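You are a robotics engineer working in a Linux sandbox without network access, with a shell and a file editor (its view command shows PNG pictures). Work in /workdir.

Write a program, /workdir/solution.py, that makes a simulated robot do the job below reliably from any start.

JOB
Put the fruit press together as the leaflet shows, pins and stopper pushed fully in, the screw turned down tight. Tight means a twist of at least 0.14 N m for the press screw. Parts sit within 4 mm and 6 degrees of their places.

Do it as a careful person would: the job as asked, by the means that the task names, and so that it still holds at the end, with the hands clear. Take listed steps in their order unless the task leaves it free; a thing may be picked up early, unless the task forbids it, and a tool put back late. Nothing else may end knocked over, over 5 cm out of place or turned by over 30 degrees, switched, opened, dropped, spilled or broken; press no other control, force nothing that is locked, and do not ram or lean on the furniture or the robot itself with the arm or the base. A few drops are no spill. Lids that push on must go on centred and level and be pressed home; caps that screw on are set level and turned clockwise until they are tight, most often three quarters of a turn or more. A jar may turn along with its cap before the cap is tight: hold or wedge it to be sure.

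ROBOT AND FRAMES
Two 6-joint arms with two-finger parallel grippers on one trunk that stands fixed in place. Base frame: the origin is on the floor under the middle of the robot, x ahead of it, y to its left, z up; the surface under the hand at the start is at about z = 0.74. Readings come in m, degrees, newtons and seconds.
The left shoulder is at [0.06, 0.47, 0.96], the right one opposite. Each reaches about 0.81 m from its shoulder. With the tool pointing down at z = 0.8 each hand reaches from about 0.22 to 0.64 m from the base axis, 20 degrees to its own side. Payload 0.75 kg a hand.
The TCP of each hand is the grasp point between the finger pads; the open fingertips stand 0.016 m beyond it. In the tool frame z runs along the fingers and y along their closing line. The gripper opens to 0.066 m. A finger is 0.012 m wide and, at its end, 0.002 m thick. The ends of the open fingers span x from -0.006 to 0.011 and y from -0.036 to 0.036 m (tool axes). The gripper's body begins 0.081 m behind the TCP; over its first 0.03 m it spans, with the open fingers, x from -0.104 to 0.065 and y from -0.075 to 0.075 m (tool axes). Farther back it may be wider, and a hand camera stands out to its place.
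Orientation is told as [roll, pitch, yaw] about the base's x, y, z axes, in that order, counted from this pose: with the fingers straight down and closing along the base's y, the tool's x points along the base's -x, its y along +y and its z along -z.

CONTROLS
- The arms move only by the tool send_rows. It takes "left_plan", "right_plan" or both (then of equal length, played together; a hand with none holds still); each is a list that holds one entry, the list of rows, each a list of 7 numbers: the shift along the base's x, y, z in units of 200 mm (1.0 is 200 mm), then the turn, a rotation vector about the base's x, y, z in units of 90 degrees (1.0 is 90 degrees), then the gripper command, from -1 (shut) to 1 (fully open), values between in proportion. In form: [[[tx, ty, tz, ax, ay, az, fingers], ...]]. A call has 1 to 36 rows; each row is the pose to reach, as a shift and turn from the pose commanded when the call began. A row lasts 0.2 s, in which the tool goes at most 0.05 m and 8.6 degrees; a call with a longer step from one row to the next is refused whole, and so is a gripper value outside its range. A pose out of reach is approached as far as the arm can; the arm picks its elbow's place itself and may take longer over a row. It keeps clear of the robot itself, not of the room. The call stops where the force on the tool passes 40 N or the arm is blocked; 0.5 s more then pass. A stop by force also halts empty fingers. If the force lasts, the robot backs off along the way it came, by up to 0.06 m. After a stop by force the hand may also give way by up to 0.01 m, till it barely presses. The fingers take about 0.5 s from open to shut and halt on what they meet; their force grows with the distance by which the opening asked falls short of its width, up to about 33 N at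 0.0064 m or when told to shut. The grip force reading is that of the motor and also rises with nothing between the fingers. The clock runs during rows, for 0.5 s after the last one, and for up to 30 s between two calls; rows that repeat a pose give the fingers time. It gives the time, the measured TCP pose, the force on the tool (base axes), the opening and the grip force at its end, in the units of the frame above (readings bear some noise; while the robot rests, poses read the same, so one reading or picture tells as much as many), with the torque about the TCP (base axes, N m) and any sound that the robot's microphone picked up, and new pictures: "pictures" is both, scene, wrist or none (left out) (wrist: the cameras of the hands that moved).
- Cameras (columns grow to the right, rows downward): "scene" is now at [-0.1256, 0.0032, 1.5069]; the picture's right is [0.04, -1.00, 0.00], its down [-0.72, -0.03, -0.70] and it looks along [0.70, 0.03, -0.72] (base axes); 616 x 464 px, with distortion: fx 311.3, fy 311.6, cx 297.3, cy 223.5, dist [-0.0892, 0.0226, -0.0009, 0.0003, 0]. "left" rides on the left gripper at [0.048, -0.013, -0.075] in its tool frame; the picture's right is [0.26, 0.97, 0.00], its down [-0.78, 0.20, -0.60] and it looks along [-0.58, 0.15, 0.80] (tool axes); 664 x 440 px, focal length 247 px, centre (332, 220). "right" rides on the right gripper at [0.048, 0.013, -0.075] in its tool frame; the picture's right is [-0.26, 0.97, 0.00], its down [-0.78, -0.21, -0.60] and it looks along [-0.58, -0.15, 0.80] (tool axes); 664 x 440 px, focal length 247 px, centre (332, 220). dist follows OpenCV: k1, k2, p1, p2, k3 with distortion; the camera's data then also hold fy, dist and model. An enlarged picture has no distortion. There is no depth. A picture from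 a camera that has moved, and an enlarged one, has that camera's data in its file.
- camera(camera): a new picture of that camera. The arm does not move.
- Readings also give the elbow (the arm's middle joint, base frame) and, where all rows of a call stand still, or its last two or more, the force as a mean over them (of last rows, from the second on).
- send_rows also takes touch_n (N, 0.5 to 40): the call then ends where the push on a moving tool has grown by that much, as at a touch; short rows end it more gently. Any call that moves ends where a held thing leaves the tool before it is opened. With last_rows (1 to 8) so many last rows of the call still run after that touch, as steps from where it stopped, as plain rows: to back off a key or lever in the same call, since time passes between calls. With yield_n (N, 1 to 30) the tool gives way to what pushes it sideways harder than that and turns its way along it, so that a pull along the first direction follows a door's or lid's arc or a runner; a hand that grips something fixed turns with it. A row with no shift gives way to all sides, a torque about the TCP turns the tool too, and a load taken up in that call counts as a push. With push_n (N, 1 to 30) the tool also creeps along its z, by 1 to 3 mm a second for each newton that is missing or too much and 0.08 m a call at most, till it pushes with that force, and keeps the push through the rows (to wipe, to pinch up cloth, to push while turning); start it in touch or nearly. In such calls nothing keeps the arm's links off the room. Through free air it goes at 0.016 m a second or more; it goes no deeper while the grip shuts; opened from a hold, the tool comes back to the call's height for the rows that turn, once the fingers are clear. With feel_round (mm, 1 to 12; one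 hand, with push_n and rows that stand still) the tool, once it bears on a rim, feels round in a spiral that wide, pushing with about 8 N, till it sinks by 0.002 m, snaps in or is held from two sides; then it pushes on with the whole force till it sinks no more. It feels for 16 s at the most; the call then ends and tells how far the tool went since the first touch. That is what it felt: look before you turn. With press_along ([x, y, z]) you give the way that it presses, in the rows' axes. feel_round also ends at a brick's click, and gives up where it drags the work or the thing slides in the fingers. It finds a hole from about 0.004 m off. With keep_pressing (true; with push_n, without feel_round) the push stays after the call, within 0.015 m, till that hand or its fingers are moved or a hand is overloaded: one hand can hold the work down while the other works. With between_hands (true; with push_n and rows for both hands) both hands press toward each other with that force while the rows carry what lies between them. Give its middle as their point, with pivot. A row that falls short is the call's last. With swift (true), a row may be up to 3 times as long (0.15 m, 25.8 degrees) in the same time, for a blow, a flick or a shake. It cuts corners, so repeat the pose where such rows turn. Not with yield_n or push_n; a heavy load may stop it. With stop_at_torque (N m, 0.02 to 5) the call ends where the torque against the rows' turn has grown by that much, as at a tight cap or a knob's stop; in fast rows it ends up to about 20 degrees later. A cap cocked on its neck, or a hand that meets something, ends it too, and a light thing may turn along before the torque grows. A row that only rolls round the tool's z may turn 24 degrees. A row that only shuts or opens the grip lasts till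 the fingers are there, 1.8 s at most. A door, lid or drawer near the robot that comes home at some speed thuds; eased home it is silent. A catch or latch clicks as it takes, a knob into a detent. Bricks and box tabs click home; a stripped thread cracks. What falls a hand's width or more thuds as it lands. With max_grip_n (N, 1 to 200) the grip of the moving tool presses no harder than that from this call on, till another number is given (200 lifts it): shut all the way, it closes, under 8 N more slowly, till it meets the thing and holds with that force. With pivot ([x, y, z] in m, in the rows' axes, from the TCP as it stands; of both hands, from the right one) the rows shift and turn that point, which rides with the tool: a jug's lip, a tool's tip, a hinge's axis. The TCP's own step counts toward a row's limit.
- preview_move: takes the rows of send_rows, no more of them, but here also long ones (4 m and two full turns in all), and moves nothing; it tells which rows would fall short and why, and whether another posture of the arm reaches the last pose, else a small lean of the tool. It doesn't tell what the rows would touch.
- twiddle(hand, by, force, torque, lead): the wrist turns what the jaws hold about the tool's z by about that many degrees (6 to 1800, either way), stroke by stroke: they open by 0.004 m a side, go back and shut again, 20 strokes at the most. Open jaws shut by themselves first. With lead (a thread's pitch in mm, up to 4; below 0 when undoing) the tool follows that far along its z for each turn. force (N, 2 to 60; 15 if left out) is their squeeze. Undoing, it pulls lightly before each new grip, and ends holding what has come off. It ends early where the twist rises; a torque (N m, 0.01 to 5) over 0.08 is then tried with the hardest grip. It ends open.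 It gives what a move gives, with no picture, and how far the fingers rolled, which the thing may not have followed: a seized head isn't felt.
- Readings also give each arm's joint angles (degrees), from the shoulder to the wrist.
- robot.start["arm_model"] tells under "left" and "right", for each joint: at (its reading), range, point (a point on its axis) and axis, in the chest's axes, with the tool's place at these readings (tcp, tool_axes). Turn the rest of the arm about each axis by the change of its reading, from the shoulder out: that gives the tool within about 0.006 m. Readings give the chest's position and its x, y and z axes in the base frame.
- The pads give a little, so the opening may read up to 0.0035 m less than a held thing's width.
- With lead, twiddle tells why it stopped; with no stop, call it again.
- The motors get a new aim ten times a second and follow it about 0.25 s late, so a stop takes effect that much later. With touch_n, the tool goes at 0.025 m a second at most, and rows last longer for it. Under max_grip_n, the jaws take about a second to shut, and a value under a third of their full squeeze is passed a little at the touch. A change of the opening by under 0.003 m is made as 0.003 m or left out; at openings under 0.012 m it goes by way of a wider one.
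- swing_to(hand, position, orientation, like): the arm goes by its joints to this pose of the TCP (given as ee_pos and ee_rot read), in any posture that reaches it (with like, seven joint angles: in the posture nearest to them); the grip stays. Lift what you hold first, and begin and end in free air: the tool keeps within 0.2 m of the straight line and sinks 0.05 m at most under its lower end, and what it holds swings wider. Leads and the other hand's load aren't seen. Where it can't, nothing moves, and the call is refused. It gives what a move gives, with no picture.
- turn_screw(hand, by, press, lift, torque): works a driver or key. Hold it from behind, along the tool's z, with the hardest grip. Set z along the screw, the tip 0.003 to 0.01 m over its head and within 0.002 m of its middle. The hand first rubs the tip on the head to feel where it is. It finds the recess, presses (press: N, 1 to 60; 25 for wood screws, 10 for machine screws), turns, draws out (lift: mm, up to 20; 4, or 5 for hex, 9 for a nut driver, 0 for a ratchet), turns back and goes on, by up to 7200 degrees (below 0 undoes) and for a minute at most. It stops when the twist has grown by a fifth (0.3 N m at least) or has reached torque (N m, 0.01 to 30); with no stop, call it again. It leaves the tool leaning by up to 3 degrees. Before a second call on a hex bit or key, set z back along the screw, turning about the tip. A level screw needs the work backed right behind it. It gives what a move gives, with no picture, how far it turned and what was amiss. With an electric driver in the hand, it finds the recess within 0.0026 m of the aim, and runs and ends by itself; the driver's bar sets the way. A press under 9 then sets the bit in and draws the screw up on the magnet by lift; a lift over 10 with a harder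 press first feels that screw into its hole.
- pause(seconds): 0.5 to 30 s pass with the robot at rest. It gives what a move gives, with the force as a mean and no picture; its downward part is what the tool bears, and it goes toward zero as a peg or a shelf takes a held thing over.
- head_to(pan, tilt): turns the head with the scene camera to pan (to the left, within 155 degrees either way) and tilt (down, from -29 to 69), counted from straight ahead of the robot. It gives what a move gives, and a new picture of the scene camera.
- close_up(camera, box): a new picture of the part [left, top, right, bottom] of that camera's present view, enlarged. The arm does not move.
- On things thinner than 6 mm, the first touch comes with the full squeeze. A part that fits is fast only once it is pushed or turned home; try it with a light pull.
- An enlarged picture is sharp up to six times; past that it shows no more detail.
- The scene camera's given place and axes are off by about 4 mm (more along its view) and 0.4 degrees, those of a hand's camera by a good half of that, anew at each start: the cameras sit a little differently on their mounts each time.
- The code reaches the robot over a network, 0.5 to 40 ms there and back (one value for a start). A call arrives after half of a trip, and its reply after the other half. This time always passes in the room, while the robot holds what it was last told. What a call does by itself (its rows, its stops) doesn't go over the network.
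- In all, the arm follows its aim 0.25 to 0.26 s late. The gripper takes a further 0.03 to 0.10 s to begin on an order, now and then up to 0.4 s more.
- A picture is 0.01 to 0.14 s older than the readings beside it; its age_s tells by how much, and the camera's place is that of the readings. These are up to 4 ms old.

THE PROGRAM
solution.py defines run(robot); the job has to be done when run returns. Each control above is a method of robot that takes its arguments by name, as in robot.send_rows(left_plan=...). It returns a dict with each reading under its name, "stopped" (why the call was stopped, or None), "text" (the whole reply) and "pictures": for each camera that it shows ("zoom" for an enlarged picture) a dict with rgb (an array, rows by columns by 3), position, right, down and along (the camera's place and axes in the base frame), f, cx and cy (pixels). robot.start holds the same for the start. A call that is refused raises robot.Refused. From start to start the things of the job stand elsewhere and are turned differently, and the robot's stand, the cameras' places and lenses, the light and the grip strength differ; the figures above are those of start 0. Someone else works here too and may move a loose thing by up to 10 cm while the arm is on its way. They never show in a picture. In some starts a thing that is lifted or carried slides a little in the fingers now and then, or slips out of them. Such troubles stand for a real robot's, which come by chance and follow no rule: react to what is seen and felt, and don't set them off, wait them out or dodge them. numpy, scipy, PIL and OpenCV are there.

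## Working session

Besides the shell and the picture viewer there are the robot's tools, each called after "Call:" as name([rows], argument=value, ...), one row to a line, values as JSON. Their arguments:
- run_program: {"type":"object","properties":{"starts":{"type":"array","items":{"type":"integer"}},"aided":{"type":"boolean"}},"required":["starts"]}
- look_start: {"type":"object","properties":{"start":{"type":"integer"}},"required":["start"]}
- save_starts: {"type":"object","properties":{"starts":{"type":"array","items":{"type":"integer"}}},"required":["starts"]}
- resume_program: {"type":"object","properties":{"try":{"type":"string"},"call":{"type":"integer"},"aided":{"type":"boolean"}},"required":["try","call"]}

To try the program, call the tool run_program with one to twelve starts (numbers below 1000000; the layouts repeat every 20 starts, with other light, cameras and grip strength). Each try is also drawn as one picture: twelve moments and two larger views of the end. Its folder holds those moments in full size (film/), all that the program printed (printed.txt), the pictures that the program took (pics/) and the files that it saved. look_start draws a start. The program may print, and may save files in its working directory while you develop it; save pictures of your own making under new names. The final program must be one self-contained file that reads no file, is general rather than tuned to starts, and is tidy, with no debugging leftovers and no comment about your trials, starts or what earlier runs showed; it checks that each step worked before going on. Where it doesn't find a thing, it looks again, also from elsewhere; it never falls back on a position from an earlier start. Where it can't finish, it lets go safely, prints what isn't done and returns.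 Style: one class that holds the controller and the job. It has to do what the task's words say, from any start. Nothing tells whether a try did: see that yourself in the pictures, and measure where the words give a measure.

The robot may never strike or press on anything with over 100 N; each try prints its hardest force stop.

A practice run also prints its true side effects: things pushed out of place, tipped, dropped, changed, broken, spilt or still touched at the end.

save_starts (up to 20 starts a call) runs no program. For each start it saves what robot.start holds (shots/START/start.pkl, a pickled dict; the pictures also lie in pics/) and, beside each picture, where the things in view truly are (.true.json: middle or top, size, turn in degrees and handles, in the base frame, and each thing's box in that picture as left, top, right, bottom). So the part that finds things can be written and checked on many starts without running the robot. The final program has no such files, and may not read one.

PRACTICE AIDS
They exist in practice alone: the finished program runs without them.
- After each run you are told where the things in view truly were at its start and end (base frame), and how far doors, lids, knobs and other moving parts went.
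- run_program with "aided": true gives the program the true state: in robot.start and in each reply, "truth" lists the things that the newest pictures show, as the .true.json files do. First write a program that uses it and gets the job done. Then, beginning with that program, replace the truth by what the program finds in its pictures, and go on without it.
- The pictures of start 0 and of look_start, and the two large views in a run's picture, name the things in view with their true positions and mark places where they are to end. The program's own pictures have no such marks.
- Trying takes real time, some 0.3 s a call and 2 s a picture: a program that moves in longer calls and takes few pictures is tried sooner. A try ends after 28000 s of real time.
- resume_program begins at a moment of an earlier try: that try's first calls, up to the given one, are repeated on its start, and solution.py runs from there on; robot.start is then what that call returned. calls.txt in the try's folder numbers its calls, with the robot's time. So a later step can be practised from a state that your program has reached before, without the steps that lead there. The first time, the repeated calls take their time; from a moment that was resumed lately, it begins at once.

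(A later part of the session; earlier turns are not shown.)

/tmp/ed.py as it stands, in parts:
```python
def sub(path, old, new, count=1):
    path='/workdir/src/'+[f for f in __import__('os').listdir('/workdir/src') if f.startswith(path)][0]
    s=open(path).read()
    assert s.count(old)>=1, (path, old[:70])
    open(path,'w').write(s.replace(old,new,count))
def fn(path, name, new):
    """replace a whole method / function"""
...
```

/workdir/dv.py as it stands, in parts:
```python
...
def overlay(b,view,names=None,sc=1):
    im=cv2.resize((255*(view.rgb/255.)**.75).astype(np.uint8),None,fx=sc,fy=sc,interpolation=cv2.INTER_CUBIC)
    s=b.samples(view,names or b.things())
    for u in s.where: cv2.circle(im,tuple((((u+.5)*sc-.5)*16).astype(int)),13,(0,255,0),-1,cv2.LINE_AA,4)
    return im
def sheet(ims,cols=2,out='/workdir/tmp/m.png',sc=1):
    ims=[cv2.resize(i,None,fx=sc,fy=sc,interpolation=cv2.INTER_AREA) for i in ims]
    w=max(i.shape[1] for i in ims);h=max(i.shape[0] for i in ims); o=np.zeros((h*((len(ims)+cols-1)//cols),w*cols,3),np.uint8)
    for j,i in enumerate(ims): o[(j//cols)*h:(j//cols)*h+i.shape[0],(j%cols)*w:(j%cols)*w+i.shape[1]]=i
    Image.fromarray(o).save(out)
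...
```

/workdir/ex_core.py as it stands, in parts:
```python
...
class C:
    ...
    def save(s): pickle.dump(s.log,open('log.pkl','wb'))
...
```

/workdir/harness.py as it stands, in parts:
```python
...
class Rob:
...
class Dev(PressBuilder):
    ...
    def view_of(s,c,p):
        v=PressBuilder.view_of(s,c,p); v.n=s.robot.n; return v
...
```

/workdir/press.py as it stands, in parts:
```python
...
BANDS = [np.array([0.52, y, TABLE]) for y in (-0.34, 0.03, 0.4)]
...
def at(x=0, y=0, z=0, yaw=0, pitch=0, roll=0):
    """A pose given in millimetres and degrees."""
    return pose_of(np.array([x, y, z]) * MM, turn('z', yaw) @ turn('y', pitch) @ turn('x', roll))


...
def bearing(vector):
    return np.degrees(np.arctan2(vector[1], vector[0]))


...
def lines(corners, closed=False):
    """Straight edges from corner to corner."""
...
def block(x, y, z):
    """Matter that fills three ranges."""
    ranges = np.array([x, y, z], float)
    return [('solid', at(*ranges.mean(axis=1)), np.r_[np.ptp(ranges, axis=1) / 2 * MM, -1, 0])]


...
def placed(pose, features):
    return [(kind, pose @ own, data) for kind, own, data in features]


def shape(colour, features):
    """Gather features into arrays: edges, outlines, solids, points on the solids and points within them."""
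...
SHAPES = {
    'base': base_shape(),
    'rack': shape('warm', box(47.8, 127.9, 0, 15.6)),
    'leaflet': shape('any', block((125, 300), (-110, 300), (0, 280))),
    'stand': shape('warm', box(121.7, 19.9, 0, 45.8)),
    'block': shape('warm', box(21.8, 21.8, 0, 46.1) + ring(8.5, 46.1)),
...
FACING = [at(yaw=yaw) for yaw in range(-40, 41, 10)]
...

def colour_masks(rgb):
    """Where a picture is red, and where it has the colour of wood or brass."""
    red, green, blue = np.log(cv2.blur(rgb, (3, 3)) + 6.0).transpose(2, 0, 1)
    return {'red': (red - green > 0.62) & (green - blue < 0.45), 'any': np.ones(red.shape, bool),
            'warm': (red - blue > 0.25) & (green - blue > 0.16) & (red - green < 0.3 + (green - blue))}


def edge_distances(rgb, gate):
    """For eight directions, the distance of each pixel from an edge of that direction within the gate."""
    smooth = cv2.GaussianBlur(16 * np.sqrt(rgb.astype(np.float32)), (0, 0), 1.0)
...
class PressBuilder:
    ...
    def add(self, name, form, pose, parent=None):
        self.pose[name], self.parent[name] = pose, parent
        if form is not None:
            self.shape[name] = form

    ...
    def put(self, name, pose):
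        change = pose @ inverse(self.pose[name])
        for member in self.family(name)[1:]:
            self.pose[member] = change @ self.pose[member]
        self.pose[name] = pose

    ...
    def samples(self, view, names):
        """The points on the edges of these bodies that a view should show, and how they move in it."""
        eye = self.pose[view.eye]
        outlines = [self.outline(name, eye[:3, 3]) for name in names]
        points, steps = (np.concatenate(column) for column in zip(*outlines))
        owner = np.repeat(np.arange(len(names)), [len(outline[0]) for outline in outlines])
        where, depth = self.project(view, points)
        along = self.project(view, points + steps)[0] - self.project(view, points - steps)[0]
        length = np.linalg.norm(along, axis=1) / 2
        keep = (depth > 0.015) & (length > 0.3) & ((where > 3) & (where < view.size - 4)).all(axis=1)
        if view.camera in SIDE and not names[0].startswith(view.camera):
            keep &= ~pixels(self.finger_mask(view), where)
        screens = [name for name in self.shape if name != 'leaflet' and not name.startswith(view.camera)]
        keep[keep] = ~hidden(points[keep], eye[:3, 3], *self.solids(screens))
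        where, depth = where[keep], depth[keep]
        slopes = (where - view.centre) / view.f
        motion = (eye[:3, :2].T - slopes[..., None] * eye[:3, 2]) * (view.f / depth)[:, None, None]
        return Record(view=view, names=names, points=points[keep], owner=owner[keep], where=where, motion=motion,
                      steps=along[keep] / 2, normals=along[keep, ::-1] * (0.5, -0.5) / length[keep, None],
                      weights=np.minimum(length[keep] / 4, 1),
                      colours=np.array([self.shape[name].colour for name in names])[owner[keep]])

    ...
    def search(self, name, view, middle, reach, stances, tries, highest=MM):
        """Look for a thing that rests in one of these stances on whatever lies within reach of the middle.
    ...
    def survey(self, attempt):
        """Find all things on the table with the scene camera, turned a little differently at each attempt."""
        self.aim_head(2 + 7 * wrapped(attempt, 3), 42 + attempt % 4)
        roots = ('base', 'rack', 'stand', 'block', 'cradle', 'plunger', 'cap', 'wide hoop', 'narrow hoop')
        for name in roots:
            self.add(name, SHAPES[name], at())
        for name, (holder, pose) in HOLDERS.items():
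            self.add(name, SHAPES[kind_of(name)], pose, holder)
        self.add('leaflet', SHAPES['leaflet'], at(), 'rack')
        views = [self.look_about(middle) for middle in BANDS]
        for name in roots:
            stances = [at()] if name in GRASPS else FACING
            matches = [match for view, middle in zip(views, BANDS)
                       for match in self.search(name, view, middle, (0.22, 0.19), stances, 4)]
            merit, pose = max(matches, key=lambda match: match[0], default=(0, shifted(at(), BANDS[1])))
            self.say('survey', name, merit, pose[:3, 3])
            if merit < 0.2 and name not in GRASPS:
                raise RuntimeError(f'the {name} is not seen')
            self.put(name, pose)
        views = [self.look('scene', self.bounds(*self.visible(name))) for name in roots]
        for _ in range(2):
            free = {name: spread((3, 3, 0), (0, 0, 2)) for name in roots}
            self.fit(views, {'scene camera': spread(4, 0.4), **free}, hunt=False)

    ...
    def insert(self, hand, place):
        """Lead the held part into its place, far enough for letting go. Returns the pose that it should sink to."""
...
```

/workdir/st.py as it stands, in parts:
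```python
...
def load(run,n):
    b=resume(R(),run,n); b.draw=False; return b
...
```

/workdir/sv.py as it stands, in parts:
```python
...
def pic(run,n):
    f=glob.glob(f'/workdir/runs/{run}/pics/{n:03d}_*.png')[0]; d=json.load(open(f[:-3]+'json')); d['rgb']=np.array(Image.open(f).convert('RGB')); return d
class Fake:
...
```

```bash
cd /workdir; cat src/g_job.py; cat harness.py; cat ed.py build.sh sm.sh
```

```text
    # ------------------------------------------------------------ the job

    def say(self, *words):
        pass

    def slots(self):
        return [seat(self.pose['base'] @ at(yaw=yaw) @ at(STAVE_RADIUS, 0, SLOT_FLOOR), 12, 4, 0.75)
                for yaw in (22.5, 67.5, 157.5, 112.5, -22.5, -67.5, -112.5, -157.5)]

    def places(self):
        base = self.pose['base']
        ahead, shoulder, top = base[:3, 0], SLOT_FLOOR + STAVE_SHOULDER, SLOT_FLOOR + STAVE_TOP
        return {
            'wide hoop': seat(base @ at(z=PLATFORM), shoulder - PLATFORM, -10, 1, lead=top - shoulder, most=-10, snug='stave'),
            'narrow hoop': seat(base @ at(z=shoulder), top - shoulder, 6, 1, most=6, snug='stave'),
            'plunger': seat(base @ at(z=PLATFORM), top - PLATFORM, 91, 1.2),
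            'cap': seat(base @ at(z=159), 12, 9, 1.2),
            'yoke': seat(base @ at(z=SOCKET_FLOOR, yaw=90), 50, 50, 0.75),
            'pin 0': seat(base @ PIN_HOLES[0] @ at(z=-23), 24, 24, 0.75, ahead),
            'pin 1': seat(base @ PIN_HOLES[1] @ at(z=-23), 24, 24, 0.75, ahead),
            'screw': seat(pose_of(carry(self.pose['yoke'], 0.1884 * UP[None])[0], base[:3, :3]), 36, 35, 1.5, turns=[yaw + half for half in (0, 180) for yaw in (15, 30, 45, 60)]),
            'stopper': seat(base @ SPOUT @ at(z=-23), 24, 24, 1, ahead),
        }

    def choose_stave(self, slot, later):
        """The stave for this slot that leaves the easiest ones for the later slots, whose costs are given."""
        waiting, options = [name for name in later if name not in self.done], []
        for name in waiting:
            rest = np.array([later[other] for other in waiting if other != name], ndmin=2)
            cost = -999 if self.has_entered(name, slot) else min(self.plan(name, slot, ['left']).cost, 99)
            options.append((cost + rest[linear_sum_assignment(rest)].sum(), name))
        return min(options)[1]

    def set_staves(self):
        """Fill the open slots. A stave that has fallen over is first stood in the rack again."""
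        staves = [name for name in HOLDERS if kind_of(name) == 'stave' and name not in self.done]
        slots = [slot for slot in self.slots() if all(gap(slot.pose, place.pose)[0] > 8 for place in self.done.values())]
        for name in staves:
            if self.pose[name][2, 2] < 0.9:
                self.move(name, min(self.berths(name), key=lambda berth: self.plan(name, berth).cost))
        costs = {name: [min(self.plan(name, slot, ['left'], staves).cost, 99) for slot in slots] for name in staves}
        for index, slot in enumerate(slots):
            self.bring(self.choose_stave(slot, {name: row[index + 1:] for name, row in costs.items()}), slot)

    def straighten(self):
        """See that all staves stand upright; one that leans in its slot is pushed up."""
        staves = {name: slot for name, slot in self.done.items() if kind_of(name) == 'stave'}
        for _ in range(10):
            self.clear_view()
            views = [self.look('scene', self.bounds(*staves))]
            for name, slot in list(staves.items()) * 2:
                self.review(views, name, postures('stave', slot.pose))
            leans = {name: np.degrees(self.pose[name][:3, 2] @ slot.pose[:3, 0]) for name, slot in staves.items()}
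            self.say('leans', np.array(list(leans.values())))
            name = max(leans, key=lambda name: abs(leans[name]))
            if abs(leans[name]) < 3:
                return
            side, home = np.sign(leans[name]), staves[name].pose
            faces = [(1.7 - y * y / 125 if side > 0 else -6.8, y, STAVE_TOP + z)
                     for y, z in ((0, -8), (16, -3), (-16, -3), (14, 2), (-14, 2))]
            self.poke(name, home @ at(pitch=side), carry(self.pose[name], np.array(faces) * MM), -side * home[:3, 0])
        raise RuntimeError('the staves do not stand upright')

    def crank_tool(self, azimuth):
        """The pose of the left hand that has its fingertips in the way of the screw's bar at this azimuth."""
        hub = carry(self.pose['screw'], BAR_HEIGHT * MM * UP[None])[0]
        heading = bearing(hub - SHOULDER['left'])
        heading += 0.25 * wrapped(azimuth - heading - 180)
        return self.fingertip(hub + turn('z', azimuth) @ (CRANK, 0, -0.007), tool_axes(heading, 57))

    def sweep(self, start, end, force=0):
        """Lead the fingertips clockwise round the screw. Returns the azimuth that they get to."""
        azimuths = np.linspace(start, end, int((start - end) / 7) + 4)[1:].tolist() + [end] * 3 * (force > 3)
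        self.trace('left', map(self.crank_tool, azimuths), force * turn('z', end - 90)[:, 0])
        tip = carry(self.pose['left'], FINGERTIP[None] * MM)[0]
        return end + wrapped(bearing(tip - self.pose['screw'][:3, 3]) - end)

    def sight_screw(self):
        """Find how the yoke leans and how the screw stands in it."""
        views = [self.look('left'), self.look('scene', self.bounds('screw', 'yoke'))]
        self.put('yoke', self.done['yoke'].pose)
        result = self.locate_hand('left', views, {'yoke': spread((1.3, 0.8, 0.5), (0.3, 1.5, 0.3))})
        share = self.review(views, 'screw', postures('screw', self.pose['screw'])).overall
        p, y = (inverse(self.pose['base']) @ self.pose[n] for n in ('screw', 'yoke'))
        self.say('screw %.2f %.2f' % (result.overall, share), p[:3, 3] * 1e3, bearing(p[:3, 1]) % 180, 'yoke', y[:3, 3] * 1e3, np.degrees(y[0, 2]))
        if share < 0.4:
            raise RuntimeError('the screw is not seen in the yoke')

    def to_go(self):
        """By about how many degrees the screw has to be turned until it bears on the cap."""
        return (self.pose['screw'][2, 3] - TABLE - (CAP_TOP + 1) * MM) / LEAD * 360

    def stroke(self):
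        """Push the bar round by half a turn, harder where it resists. Tells whether it stood the hardest push."""
        facing = bearing(SHOULDER['left'] - self.pose['screw'][:3, 3])
        bar, end = facing + wrapped(bearing(self.pose['screw'][:3, 1]) - facing, 180), facing - 107
        self.travel('left', shifted(self.crank_tool(bar + 35), 0.035 * UP))
        self.sight_screw()
        bar += wrapped(bearing(self.pose['screw'][:3, 1]) - bar, 180)
        self.glide('left', self.crank_tool(bar + 35))
        finger, force = self.sweep(bar + 35, np.clip(bar + 100 - self.to_go(), end, bar + 20)), 2
        while finger > end + 5 and force <= TIGHTENING_FORCE:
            before, finger = finger, self.sweep(finger, finger - (10 if force < 3 else 2), force)
            self.say('step', force, finger, self.arms['left'].force)
            force = force + 2 if before - finger < 3 else max(force - 2, 2) if before - finger > 8 else force
        turned = finger - 12 - bar
        self.put('screw', self.pose['screw'] @ at(z=turned / 360 * LEAD / MM, yaw=turned))
        self.glide('left', self.crank_tool(finger + 10), push=STILL)
        self.glide('left', shifted(self.pose['left'], 0.035 * UP))
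        return force > TIGHTENING_FORCE

    def tighten(self):
        """Turn the screw down by its bar with the shut fingertips until it is on the cap and gives way no more."""
        self.park('right')
        self.parent['screw'], self.arms['left'].grip = 'yoke', 0
        for _ in range(16):
            if self.stroke():
                self.sight_screw()
                if self.to_go() < 70:
                    self.tight = True
                    return
        raise RuntimeError('the screw does not get tight')

    def stand_yoke_up(self):
        """Cranking leaves the yoke leaning in its sockets; a push at a leg brings it upright."""
        home = self.done['yoke'].pose
        for _ in range(4):
            self.clear_view()
            views = [self.look('scene', self.bounds('screw', 'yoke', 'base'))]
            self.review(views, 'yoke', [home @ at(z=25) @ at(roll=lean) @ at(z=-25) for lean in (0, 1.8, -1.8)])
            off = carry(inverse(home) @ self.pose['yoke'], np.array([(0, 0, 0.212)]))[0, 1]
            self.say('yoke off', off * 1e3)
            if abs(off) < 0.002:
                return
            points = carry(self.pose['yoke'], np.array([(leg, np.sign(off) * 7, 190) for leg in (-98, 98)]) * MM)
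            self.poke('yoke', home, points, -np.sign(off) * home[:3, 1])

    def is_free(self, name, pose, berth):
        """Whether no other thing comes so near to a part at this pose, the table and its holder aside."""
        holder = HOLDERS.get(name, [None])[0] if pose[2, 2] > 0.9 else None
        around = self.solids([thing for thing in self.others(name) if thing != holder])
        return distances(carry(pose, self.shape[name].skin), *around).min() > berth

    def berths(self, name):
        """The free places in the holder that a stave, the yoke or the screw came in."""
        kind = kind_of(name)
        depth, least = {'stave': (11.6, 6), 'yoke': (41.8, 41), 'screw': (42, 41)}.get(kind, (0, 0))
        poses = [self.pose[holder] @ pose for other, (holder, pose) in HOLDERS.items() if kind_of(other) == kind]
        return [seat(pose, depth, least, 0.75, turns=(0, 180)) for pose in poses
                if depth and self.is_free(name, pose, 0.008)]

    def spots(self, name, stances):
        """Free places for putting a part down: its berths, then the table between the two arms."""
        yield from self.berths(name)
        for y, x, stance in product((0, 60, -60, 120, -120, 180, -180, 260, -260), (340, 280, 400), stances):
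            pose = at(x, y, TABLE / MM) @ stance
            if self.is_free(name, pose, 0.03):
                yield seat(pose, 0, 0, 2)

    def restage(self, name, place):
        """Move a part to a spot from where one grasp serves to bring it to its place."""
        known, options = self.pose[name], []
        self.strayed.add(name)
        stances = [stance for stance in STEADY[kind_of(name)] if abs(stance[1, 2]) < 0.01 and stance[2, 2] > -0.9]
        for spot in self.spots(name, stances):
            self.put(name, spot.pose)
            second = self.plan(name, place).cost
            self.put(name, known)
            first = self.plan(name, spot) if second < 30 else Record(cost=np.inf)
            options.append((first.cost + second, first, spot))
            self.say('spot', spot.pose[:3, 3], spot.pose[:3, 2], first.cost, second)
            if min(option[0] for option in options) < 10 + len(options):
                break
        _, first, spot = min(options, key=lambda option: option[0], default=(0, Record(cost=np.inf), None))
        self.take(name, first)
        self.leave(first.hand, spot)
        if not self.sight(first.hand, name):
            self.lost.add(name)
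            raise RuntimeError(f'the {name} has not stayed where it was put')

    def move(self, name, place):
        """Take a part to a place and leave it there. Returns the hand that did it."""
        plan = self.plan(name, place)
        if plan.cost > 30:
            self.restage(name, place)
            plan = self.plan(name, place)
        if plan.cost < np.inf:
            self.say('>>', name, plan.hand, plan.cost, plan.grasp.pose[:3, 3] * 1e3, plan.grasp.pose[:3, 2], plan.grasp.bother)
        self.take(name, plan)
        self.leave(plan.hand, place)
        return plan.hand

    def has_entered(self, name, place):
        """Whether a part stands in the way that leads into its place."""
        short, aside, lean = self.shortfall(name, place)
        return aside < 5 and lean < 12 and -3 < short < (place.depth + place.lead) / MM - 2

    def shortfall(self, name, place):
        """How far a part is short of its place and how far beside it, in millimetres, and by how much it leans."""
        miss = (place.pose - self.pose[name])[:3, 3] / MM
        lean = np.degrees(np.linalg.norm(np.cross(place.pose[:3, 2], self.pose[name][:3, 2])))
        return miss @ place.axis, np.linalg.norm(np.cross(miss, place.axis)), lean

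    def push_in(self, name, place, force):
        """Push a part that is short of its place: a pin is gripped for that, others are pressed down from above."""
        if place.axis @ UP > -0.5:
            plan = self.plan(name, place)
            self.say('regrip', name, plan.cost)
            self.grip(name, plan)
            self.push_home(plan.hand, place)
            self.let_go(plan.hand)
            return plan.hand
        skin = self.bounds(name)
        top = skin[skin[:, 2] > skin[:, 2].max() - 0.002]
        points = top[::len(top) // 6 + 1] if 'hoop' in name else [top.mean(axis=0)]
        return self.poke(name, self.homed(name, place), points, -UP, force, place.snug)

    def press_in(self, name, place, hand):
        """See that a part sits in its place, with the help of a hand that is near it, and push it there if need be."""
        for force in (2, 4, 7, 10, None):
            views = [self.look(hand), self.look('scene', self.bounds(name))]
            self.locate_hand(hand, views, {name: self.looseness(name)})
            stages = np.arange(0, place.depth + place.lead + 0.004, 0.005)
            guesses = postures(kind_of(name), self.pose[name])
            share = self.review(views, name, guesses + [shifted(guesses[0], -out * place.axis) for out in stages]).overall
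            short, aside, lean = self.shortfall(name, place)
            self.say('<< seat', name, 'share %.2f short %.1f aside %.1f lean %.1f' % (share, short, aside, lean))
            if share < 0.4 or aside > 8:
                self.lost.add(name)
                raise RuntimeError(f'the {name} is not seen in its place')
            if short < 2:
                return
            if force:
                hand = self.push_in(name, place, force)
        raise RuntimeError(f'the {name} does not go fully in')

    def bring(self, name, place):
        """Bring a part into its place. One that has got there half way is taken anew if it can be, else pushed on."""
        if self.has_entered(name, place) and (self.shortfall(name, place)[0] < 2 or self.plan(name, place).cost > 30):
            place.pose, hand = self.homed(name, place), 'left'
        else:
            hand = self.move(name, place)
        self.press_in(name, place, hand)
        self.done[name] = place
        self.mark(name)

    def build(self):
        """Do the job. After a mishap, take stock and go on from what is there."""
        for attempt in range(ATTEMPTS):
            try:
                self.prepare(attempt)
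                self.assemble()
                if not self.undone():
                    print('The press is put together.')
                    return
            except (RuntimeError, self.robot.Refused) as mishap:
                print(f'Mishap: {mishap}.')
                self.mark('mishap')
        for step in (self.free_hands, self.free_hands, self.clear_view):
            with suppress(RuntimeError, self.robot.Refused):
                step()
        print('Not done:', ', '.join(self.undone()) or 'the last check')

    def assemble(self):
        """Go through the leaflet's steps that are not done yet."""
        self.set_staves()
        for name in STEPS:
            if name not in self.done:
                self.take_stock()
                if name in ('wide hoop', 'narrow hoop', 'plunger'):
                    self.straighten()
                self.bring(name, self.places()[name])
        if not self.tight:
            self.tighten()
            self.mark('tight')
        self.stand_yoke_up()
        for name in ('pin 0', 'pin 1'):
            self.press_in(name, self.done[name], self.push_in(name, self.done[name], 0))
        if 'stopper' not in self.done:
            self.bring('stopper', self.places()['stopper'])
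        self.take_stock()

    def put_away(self, hand):
        """Put down what the hand holds at the first spot that it can get it to, at worst just as it hangs."""
        arm = self.arms[hand]
        name = arm.holds
        if self.lift(hand, arm.way_back):
            with suppress(RuntimeError):
                self.lost.add(name)
                self.sight_load(hand, 2)
                self.lost.discard(name)
        if not self.grips(hand) or self.room(self.bounds(name), self.obstacles(hand)) < 0:
            self.let_go(hand)
        else:
            stances = [stance for stance in STEADY[kind_of(name)] if abs(stance[1, 2]) < 0.01]
            hanging = [rested(kind_of(name), at(yaw=yaw) @ self.pose[name]) for yaw in (0, 45, -45)]
            tool = inverse(self.pose[name]) @ self.pose[hand]
            for spot in chain(self.spots(name, stances), self.spots(name, hanging)):
                if spot.depth and (name in self.lost or self.tried[name] > 1):
                    continue
                if self.way_to_leave(hand, name, tool, arm.width, spot, self.around_place(name, spot)).cost < 30:
                    self.tried[name] += 1
                    self.leave(hand, spot)
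                    break
            else:
                raise RuntimeError(f'there is no spot for the {name}')
        self.lost.add(name)

    def free_hands(self):
        for hand, arm in self.arms.items():
            if arm.holds:
                self.put_away(hand)

    def prepare(self, attempt):
        """Get to know the table and the hands, unless that is done; then make sure of where everything is."""
        if not self.ready:
            for hand in SIDE:
                self.wake(hand)
            self.survey(attempt)
            for hand in SIDE:
                self.calibrate(hand)
                self.park(hand)
            self.ready = True
        self.free_hands()
        self.take_stock()
        self.mark('ready')

    def undone(self):
        return [name for name in PARTS if name not in self.done] + ['tightening the screw'] * (not self.tight)

"""practice harness: logs calls, draws fits, saves state"""
import sys,os,pickle,time,traceback
sys.path.insert(0,'/workdir')
import press
from press import *
from dv import overlay
from PIL import Image
np.set_printoptions(precision=2,suppress=True,linewidth=200)
S6=np.array([1e3]*3+[57.3]*3)
class Rob:
    def __init__(s,r,n=0): s.r=r; s.n=n; s.start=r.start; s.Refused=r.Refused; s.last=r.start; s.truth={}; s.log=[]; s.moves=[]
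    def __getattr__(s,k):
        f=getattr(s.r,k)
        def g(**kw):
            r=f(**kw); s.n+=1
            if 'left_ee_pos' in r:
                s.last=r
                if r['stopped']: print('#',s.n,'STOP',r['stopped'])
                for l in r['text'].split('\n'):
                    if any(w in l for w in('sound','heard','click','thud','crack','short','slip')): print('#',s.n,l[:150])
            if 'truth' in r: s.truth=r['truth']
            s.log.append((s.n,k,r.get('text')))
            return r
        return g
class Dev(PressBuilder):
    draw=True
    def fit(s,views,free,names=None,hunt=True):
        top=sys._getframe(1).f_code.co_name not in('search','review')
        if top and s.draw: pre=pickle.dumps((s.pose,s.parent,free,names,hunt,[(v.camera,v.f,v.centre,v.n) for v in views]))
        r=PressBuilder.fit(s,views,free,names,hunt)
        if top and s.draw:
            os.makedirs('fits',exist_ok=True); s.k=getattr(s,'k',0)+1
            open(f'fits/{views[-1].n:04d}_{s.k}.pkl','wb').write(pre)
            for v in views: Image.fromarray(overlay(s,v,names)).save(f'fits/{v.n:04d}.jpg',quality=88)
        return r
    def review(s,views,name,guesses,*a):
        r=PressBuilder.review(s,views,name,guesses,*a)
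        if s.draw:
            os.makedirs('fits',exist_ok=True)
            for v in views: Image.fromarray(overlay(s,v)).save(f'fits/{v.n:04d}.jpg',quality=88)
        return r
    def say(s,*w): print(s.robot.n,*[(x*S6).round(1) if isinstance(x,np.ndarray) and x.shape==(6,) else (round(x,3) if isinstance(x,float) else x) for x in w])
    def follow(s,hand,path,*a,**k):
        arm=s.arms[hand]; q0=arm.joints; tr=arm.trim.copy(); r=PressBuilder.follow(s,hand,path,*a,**k)
        s.robot.moves.append(dict(n=s.robot.n,hand=hand,q0=q0,path=np.array(path),q=arm.joints,trim=tr,holds=arm.holds,free=(a[0] if a else k.get('push')) is None,force=arm.force)); return r
    def sight(s,hand,name,body=None,doubt=None,around=()):
        h0=s.pose[hand]; p0=s.pose[name]
        ok=PressBuilder.sight(s,hand,name,body,doubt,around); r=s.last_sight
        s.say('  sight',name,'all %.2f part %.2f/%d'%(r.overall,r.share[name],r.amount[name]),'hand',twist_between(h0,s.pose[hand]),'part',twist_between(p0,s.pose[name]),'w %.1f'%(s.arms[hand].width*1e3)); return ok
    def view_of(s,c,p):
        v=PressBuilder.view_of(s,c,p); v.n=s.robot.n; return v
    def mark(s,tag):
        d={k:v for k,v in s.__dict__.items() if k!='robot'}
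        pickle.dump((d,s.robot.n,s.robot.start),open(f'state_{s.robot.n}.pkl','wb')); print('== MARK',tag,s.robot.n,'t',s.robot.last['time_s'])
def fresh(robot): return Dev(Rob(robot))
def resume(robot,run,n):
    import glob
    d,n,start=pickle.load(open(glob.glob(f'/workdir/runs/{run:03d}_*/state_{n}.pkl')[0] if isinstance(run,int) else f'/workdir/runs/{run}/state_{n}.pkl','rb'))
    b=Dev.__new__(Dev); b.__dict__.update(d); b.robot=Rob(robot,n); b.robot.start=start
    for name in b.things(): b.shape[name]=SHAPES[kind_of(name)]
    for k,v in dict(tried=Counter(),lost=set(),strayed=set(),ready=True,tight=False).items(): b.__dict__.setdefault(k,v)
    b.parent["leaflet"]="rack"
    if isinstance(b.done,list): b.done={n:(b.places()[n] if n in b.places() else b.slots()[k]) for k,n in enumerate(b.done)}
    for n,p in b.places().items():
        if n not in b.done and b.shortfall(n,p)[1]<6 and abs(b.shortfall(n,p)[0])<6: b.done[n]=p
    for h,a in b.arms.items():
        for f in (1,-1): b.shape[f'{h} finger {f}']=finger_shape(f)
        if h+' grip' not in b.pose: b.add(h+' grip',None,b.pose[h],h)
        a.__dict__.setdefault('adrift',False); a.__dict__.setdefault("way_back",UP); a.__dict__.setdefault('held_width',a.width)
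        if a.trim.ndim>1: a.trim=a.trim[0]*.3
    return b
def finish(b): pickle.dump(b.robot.log,open('log.pkl','wb')); pickle.dump(b.robot.moves,open('moves.pkl','wb'))
def sub(path, old, new, count=1):
    path='/workdir/src/'+[f for f in __import__('os').listdir('/workdir/src') if f.startswith(path)][0]
    s=open(path).read()
    assert s.count(old)>=1, (path, old[:70])
    open(path,'w').write(s.replace(old,new,count))
def fn(path, name, new):
    """replace a whole method / function"""
    import re
    path='/workdir/src/'+[f for f in __import__('os').listdir('/workdir/src') if f.startswith(path)][0]
    s=open(path).read()
    m=re.search(r'^( *)def '+name+r'\(',s,re.M); assert m,(path,name)
    ind=len(m.group(1)); lines=s[m.start():].split('\n'); k=1
    while k<len(lines) and (not lines[k].strip() or len(lines[k])-len(lines[k].lstrip())>ind): k+=1
    while not lines[k-1].strip(): k-=1
    rest='\n'.join(lines[k:])
    new=new.strip('\n')
    open(path,'w').write(s[:m.start()]+(new+'\n'+rest if new else rest.lstrip('\n')))
cat src/*.py > press.py
# summary of a batch: sh sm.sh 037
for d in /workdir/runs/$1_*; do echo "== $(basename $d) $(grep -c 'MARK' $d/printed.txt) marks, last: $(grep MARK $d/printed.txt | tail -1)"; grep -E "Mishap|STOP|Not done|put together|Error|^# |poke [a-z]|recognise|stock" $d/printed.txt | cut -c1-${2:-130} | head -${3:-12}; done
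```

View /workdir/start0/pics/000_scene.png

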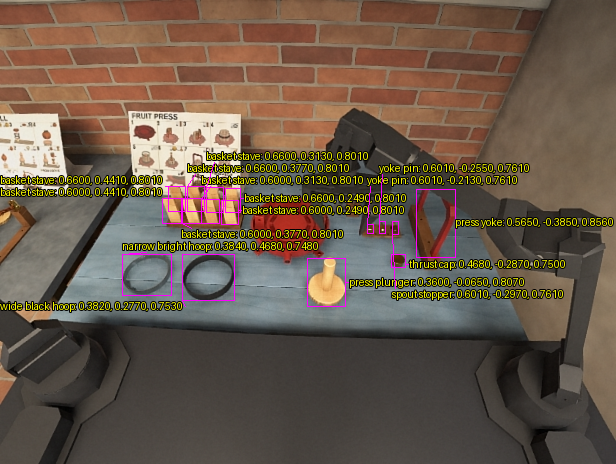

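```bash
cd /workdir; cat st.py sv.py fs.py dv.py; ls runs | tail -14; ls shots | head -30
```

```text
"""offline: load a marked state"""
import sys; sys.path.insert(0,'/workdir')
from harness import *
class R: start=None; Refused=Exception
def load(run,n):
    b=resume(R(),run,n); b.draw=False; return b
def show(b,names=None):
    for n in names or b.things():
        p=b.pose[n]; print(n,(p[:3,3]*1e3).round(1),'yaw %.1f'%bearing(p[:3,0]),'z',p[:3,2].round(3))
"""offline survey on recorded pictures"""
from harness import *
import glob,json
def pic(run,n):
    f=glob.glob(f'/workdir/runs/{run}/pics/{n:03d}_*.png')[0]; d=json.load(open(f[:-3]+'json')); d['rgb']=np.array(Image.open(f).convert('RGB')); return d
class Fake:
    Refused=Exception
    def __init__(s,run):
        s.run=run; s.k=6; st=sorted(glob.glob(f'/workdir/runs/{run}/state_*.pkl'))[0]; s.start=pickle.load(open(st,'rb'))[2]
    def head_to(s,**k): return dict(s.start,**{'right_ee_pos':[.24,-.56,1.12],'right_joint angles':[-25.6,-27.4,0,105.6,-2.1,102.9,-28.0],'left_ee_pos':[.24,.56,1.12],'left_joint angles':[-25.6,-27.4,0,105.6,-2.1,102.9,-28.0]},pictures={'scene':pic(s.run,6)})
    def close_up(s,**k):
        s.k+=1
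        if s.k>9: raise StopIteration
        return {'pictures':{'zoom':pic(s.run,s.k)}}
if __name__=='__main__':
  for run in sys.argv[1:]:
    b=Dev(Rob(Fake(run))); b.draw=False; t=time.time(); out=[]
    b.say=lambda *w: out.append('%s %.2f (%d,%d)'%(w[1][:6],w[2],w[3][0]*1e3,w[3][1]*1e3))
    try: b.survey(0)
    except StopIteration: pass
    print(run,'%.0fs'%(time.time()-t),*out)
import sys,glob
from dv import *
from PIL import ImageDraw
run=sorted(glob.glob(f"/workdir/runs/{sys.argv[1]}*"))[0]; ims=[]
for n in sys.argv[4:]:
    f=glob.glob(f'{run}/pics/{int(n[1:]):03d}_*.png')[0] if n[0]=='r' else f'{run}/fits/{int(n):04d}.jpg'
    i=Image.open(f).convert('RGB'); ImageDraw.Draw(i).text((3,3),n,fill=(255,255,0),font_size=20); ims.append(np.array(i))
sheet(ims,int(sys.argv[2]),sc=float(sys.argv[3]))
"""offline helpers"""
import pickle, glob, json, time
from press import *
from PIL import Image
np.set_printoptions(precision=2,suppress=True,linewidth=200)
def overlay(b,view,names=None,sc=1):
    im=cv2.resize((255*(view.rgb/255.)**.75).astype(np.uint8),None,fx=sc,fy=sc,interpolation=cv2.INTER_CUBIC)
    s=b.samples(view,names or b.things())
    for u in s.where: cv2.circle(im,tuple((((u+.5)*sc-.5)*16).astype(int)),13,(0,255,0),-1,cv2.LINE_AA,4)
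    return im
def sheet(ims,cols=2,out='/workdir/tmp/m.png',sc=1):
    ims=[cv2.resize(i,None,fx=sc,fy=sc,interpolation=cv2.INTER_AREA) for i in ims]
    w=max(i.shape[1] for i in ims);h=max(i.shape[0] for i in ims); o=np.zeros((h*((len(ims)+cols-1)//cols),w*cols,3),np.uint8)
    for j,i in enumerate(ims): o[(j//cols)*h:(j//cols)*h+i.shape[0],(j%cols)*w:(j%cols)*w+i.shape[1]]=i
    Image.fromarray(o).save(out)
def true_world(b,layout):
    Z=740
    b.add('base',SHAPES['base'],at(585,50,Z)); b.add('rack',SHAPES['rack'],at(630,345,Z))
    for k,p in enumerate(POCKETS): b.add(f'stave {k}',SHAPES['stave'],b.pose['rack']@p)
    b.add('stand',SHAPES['stand'],at(565,-385,Z)); b.add('yoke',SHAPES['yoke'],at(565,-385,Z+4))
    b.add('block',SHAPES['block'],at(685.3,-165,Z)); b.add('screw',SHAPES['screw'],at(685.3,-165,Z+4))
    b.add('cradle',SHAPES['cradle'],at(591.7,-255,Z)); b.add('leaflet',SHAPES['leaflet'],b.pose['rack'])
    for n,s,p in zip(('pin 0','pin 1','stopper'),('pin','pin','stopper'),PIN_SEATS): b.add(n,SHAPES[s],b.pose['cradle']@p)
    for f in glob.glob(f'/workdir/shots/{layout%20}/pics/*.true.json'):
      for t in json.load(open(f))['things']:
        n={'wide black hoop':'wide hoop','narrow bright hoop':'narrow hoop','press plunger':'plunger','thrust cap':'cap'}.get(t['name'])
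        if n: b.add(n,SHAPES[n],at(1000*t['centre'][0],1000*t['centre'][1],Z))
034_start0
035_start0
036_start21
036_start23
036_start24
036_start25
036_start26
036_start27
037_start28
037_start29
037_start30
037_start31
037_start34
037_start36
0
1
10
11
12
13
14
15
16
17
18
19
2
3
4
5
6
7
8
9
```

```bash
cd /workdir; python3 - <<'E'
import json,numpy as np,cv2,pickle
from PIL import Image
s=pickle.load(open('shots/0/start.pkl','rb'))['pictures']['scene']
im=Image.fromarray(s['rgb']).crop((110,95,270,235)).resize((960,840),Image.BICUBIC); im.save('tmp/m.png')
print({k:v for k,v in s.items() if k!='rgb'})
E
```

```text
{'position': array([-0.1256,  0.0032,  1.5069]), 'right': array([ 0.0387, -0.9993,  0.    ]), 'down': array([-0.7176, -0.0278, -0.6959]), 'along': array([ 0.6954,  0.0269, -0.7182]), 'f': 311.3, 'cx': 297.3, 'cy': 223.5, 'fy': 311.6, 'dist': array([-0.0892,  0.0226, -0.0009,  0.0003,  0.    ]), 'model': 'radial', 'age_s': 0.023}
```

View /workdir/tmp/m.png

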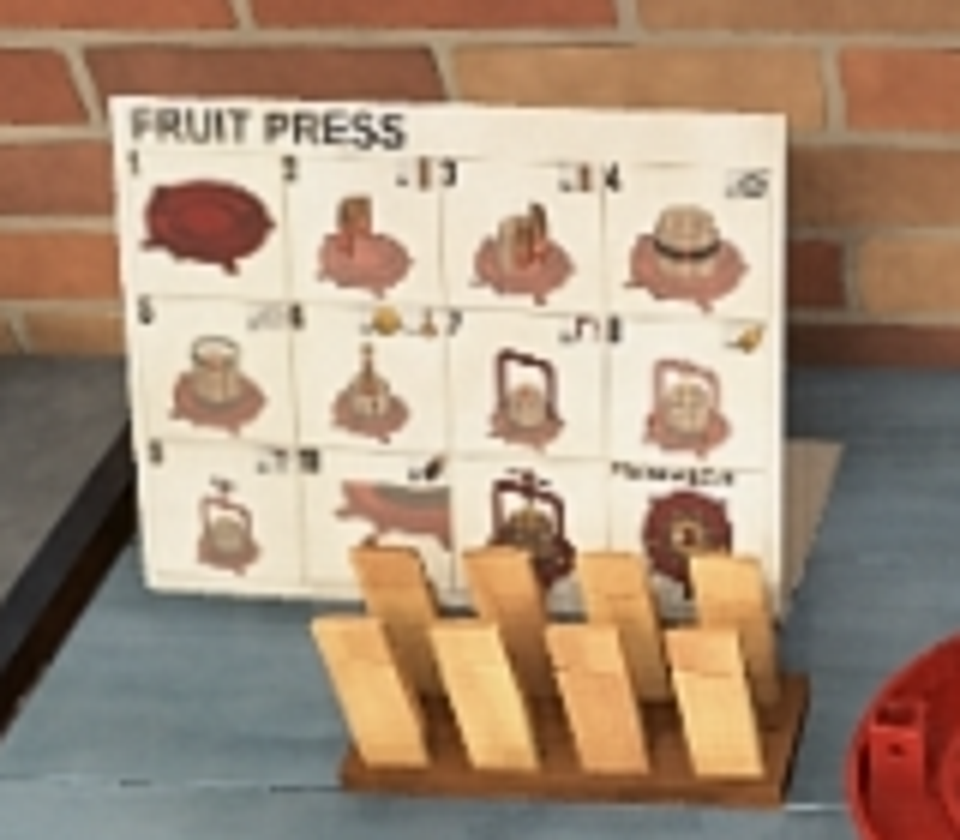

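```bash
cd /workdir; python3 - <<'E'
import numpy as np,cv2,pickle
from PIL import Image
np.set_printoptions(precision=3,suppress=True)
s=pickle.load(open('shots/0/start.pkl','rb'))['pictures']['scene']
K=np.array([[s['f'],0,s['cx']],[0,s['fy'],s['cy']],[0,0,1]])
R=np.array([s['right'],s['down'],s['along']]).T
def ray(u,v):
    p=cv2.undistortPoints(np.array([[[110+u/6-.5,95+v/6-.5]]]),K,s['dist'])[0,0]; return R@np.r_[p,1]
o=s['position']
def on(u,v,z): r=ray(u,v); return o+r*(z-o[2])/r[2]
print(on(146,590,.742),on(790,612,.742))
for z in (.85,.9,.95,1.0): a,b=on(109,97,z),on(783,115,z); print(z,a,b,np.linalg.norm(a-b))
print(np.linalg.norm(on(146,590,.742)-on(790,612,.742)))
ims=[]
for k in range(0,20,1):
    s=pickle.load(open(f'shots/{k}/start.pkl','rb'))['pictures']['scene']
    ims.append(np.array(Image.fromarray(s['rgb']).crop((60,60,360,260))))
from dv import sheet
sheet(ims,5)
E
```

```text
[0.756 0.673 0.742] [0.748 0.248 0.742]
0.85 [1.229 0.869 0.85 ] [1.195 0.316 0.85 ] 0.554291461404622
0.9 [1.126 0.803 0.9  ] [1.095 0.292 0.9  ] 0.5121015191451745
0.95 [1.023 0.737 0.95 ] [0.994 0.268 0.95 ] 0.4699115768857269
1.0 [0.92  0.671 1.   ] [0.894 0.244 1.   ] 0.42772163462627927
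0.425889462305168
```

View /workdir/tmp/m.png

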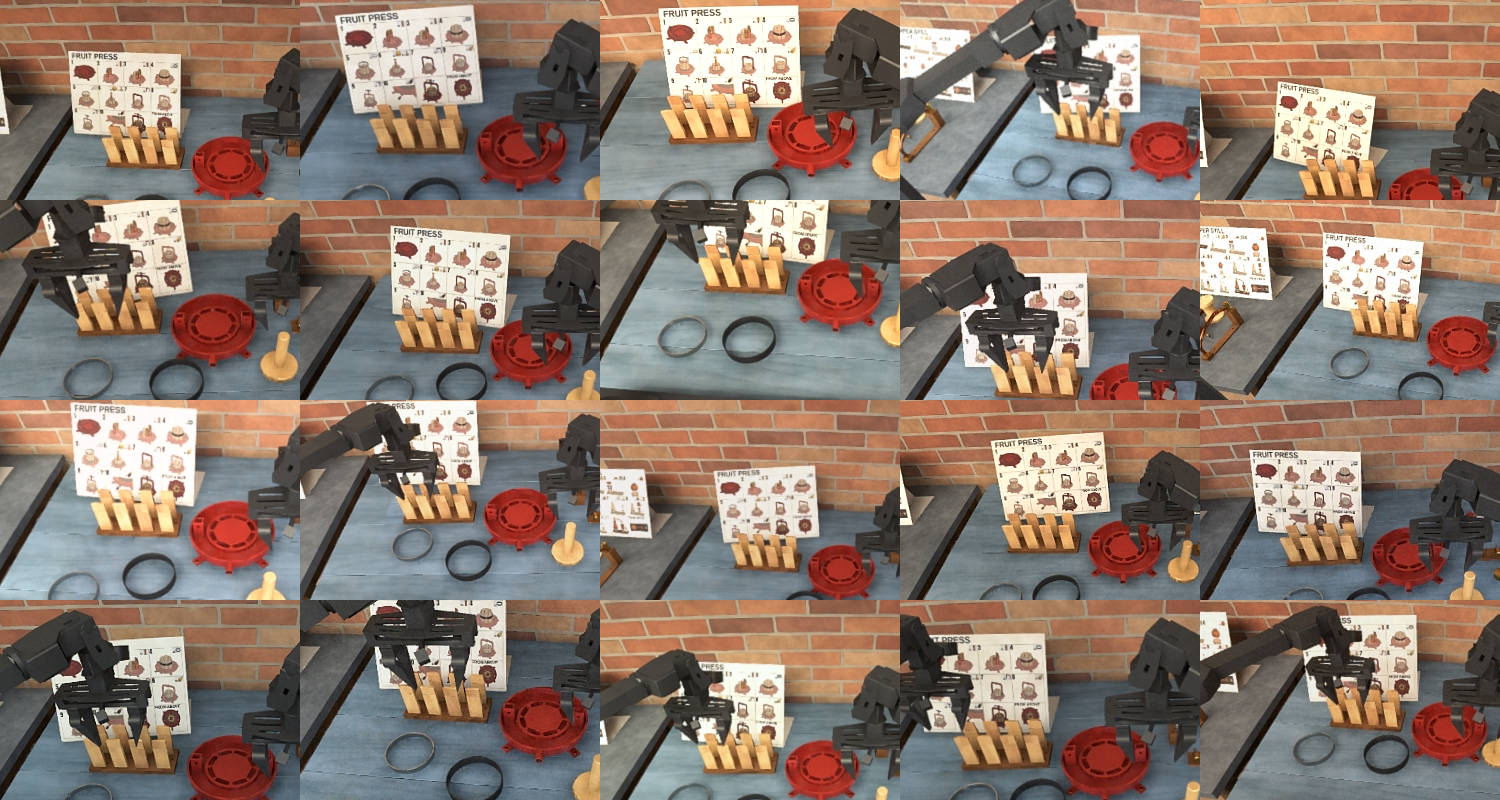

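```bash
cd /workdir; python3 - <<'E'
from sv import *
from dv import sheet
sheet([pic(r,n)['rgb'] for r in ('037_start28','037_start30') for n in (6,8,9)],3,sc=.8)
E
```

```text
(no output)
```

View /workdir/tmp/m.png

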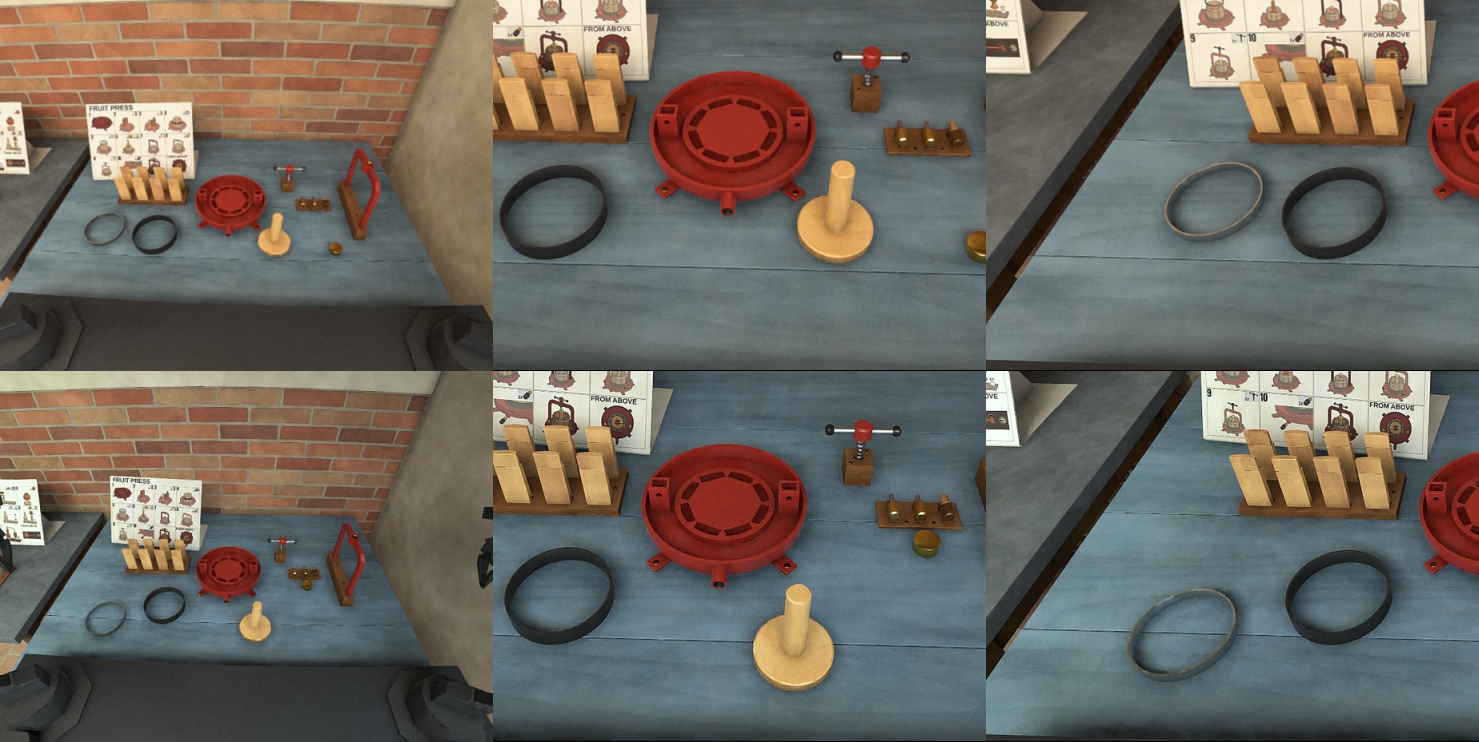

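```bash
cd /workdir; cp -r src old/src_037; python3 - <<'E'
from ed import *
sub('a',"""    'leaflet': shape('any', block((125, 300), (-110, 300), (0, 280))),
""","""    'leaflet': shape('pale', placed(at(150, pitch=30), block((0, 4), (-213, 213), (0, 300))
                                    + lines([(0, -213, 120), (0, -213, 2), (0, 213, 2), (0, 213, 120)]))),
""")
fn('a','colour_masks','''
def colour_masks(rgb):
    """Where a picture is red, where it has the colour of wood or brass, and where it is as pale as paper."""
    red, green, blue = np.log(cv2.blur(rgb, (3, 3)) + 6.0).transpose(2, 0, 1)
    dimmest = np.minimum(red, blue)
    return {'red': (red - green > 0.62) & (green - blue < 0.45), 'any': np.ones(red.shape, bool),
            'warm': (red - blue > 0.25) & (green - blue > 0.16) & (red - green < 0.3 + (green - blue)),
            'pale': dimmest > np.percentile(dimmest, 99) - 0.35}
''')
sub('e',"roots = ('base', 'rack', 'stand', 'block', 'cradle', 'plunger', 'cap', 'wide hoop', 'narrow hoop')",
 "roots = ('base', 'rack', 'stand', 'block', 'cradle', 'plunger', 'cap', 'wide hoop', 'narrow hoop', 'leaflet')")
sub('e',"        self.add('leaflet', SHAPES['leaflet'], at(), 'rack')\n","")
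sub('b',"name != 'leaflet' and not name.startswith(view.camera)","not name.startswith(view.camera)")
E
sh build.sh; python3 sv.py 036_start21 036_start23 036_start24 036_start25 036_start26 036_start27 037_start28 037_start29 037_start30 037_start31 037_start34 037_start36 | awk '{print $1,$2,$(NF-2),$(NF-1),$NF}'
```

```text
Traceback (most recent call last):
  File "/workdir/sv.py", line 19, in <module>
    try: b.survey(0)
         ~~~~~~~~^^^
  File "/workdir/press.py", line 1227, in survey
    raise RuntimeError(f'the {name} is not seen')
RuntimeError: the leaflet is not seen
```

```bash
cd /workdir; cat > tmp/lf.py <<'E'
import sys; sys.path.insert(0,'/workdir')
from sv import *
from dv import *
ims=[]
for run in sys.argv[1:]:
    b=Dev(Rob(Fake(run))); b.draw=False; out=[]
    b.say=lambda *w: out.append('%s %.2f (%d,%d)'%(w[1][:6],w[2],w[3][0]*1e3,w[3][1]*1e3))
    try: b.survey(0)
    except (StopIteration,RuntimeError): pass
    v=b.view_of('scene',pic(run,9))
    m=b.search('leaflet',v,BANDS[2],(.22,.19),FACING,4)
    print(run,out[-1],[(round(a,2),(p[:3,3]*1e3).round(),round(bearing(p[:3,0]),1)) for a,p in m[:2]])
    if m: b.put('leaflet',m[0][1])
    im=overlay(b,v); im[v.colours['pale']&(np.indices(v.colours['pale'].shape).sum(0)%4==0)]=(255,0,255); ims.append(im[:260])
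sheet(ims,3,sc=.8)
E
python3 tmp/lf.py 036_start21 036_start23 036_start24 037_start28 037_start29 037_start30
```

```text
036_start21 leafle 0.00 (520,30) []
036_start23 leafle 0.00 (520,30) []
036_start24 leafle 0.00 (520,30) []
037_start28 leafle 0.00 (520,30) []
037_start29 leafle 0.00 (520,30) []
037_start30 leafle 0.00 (520,30) []
```

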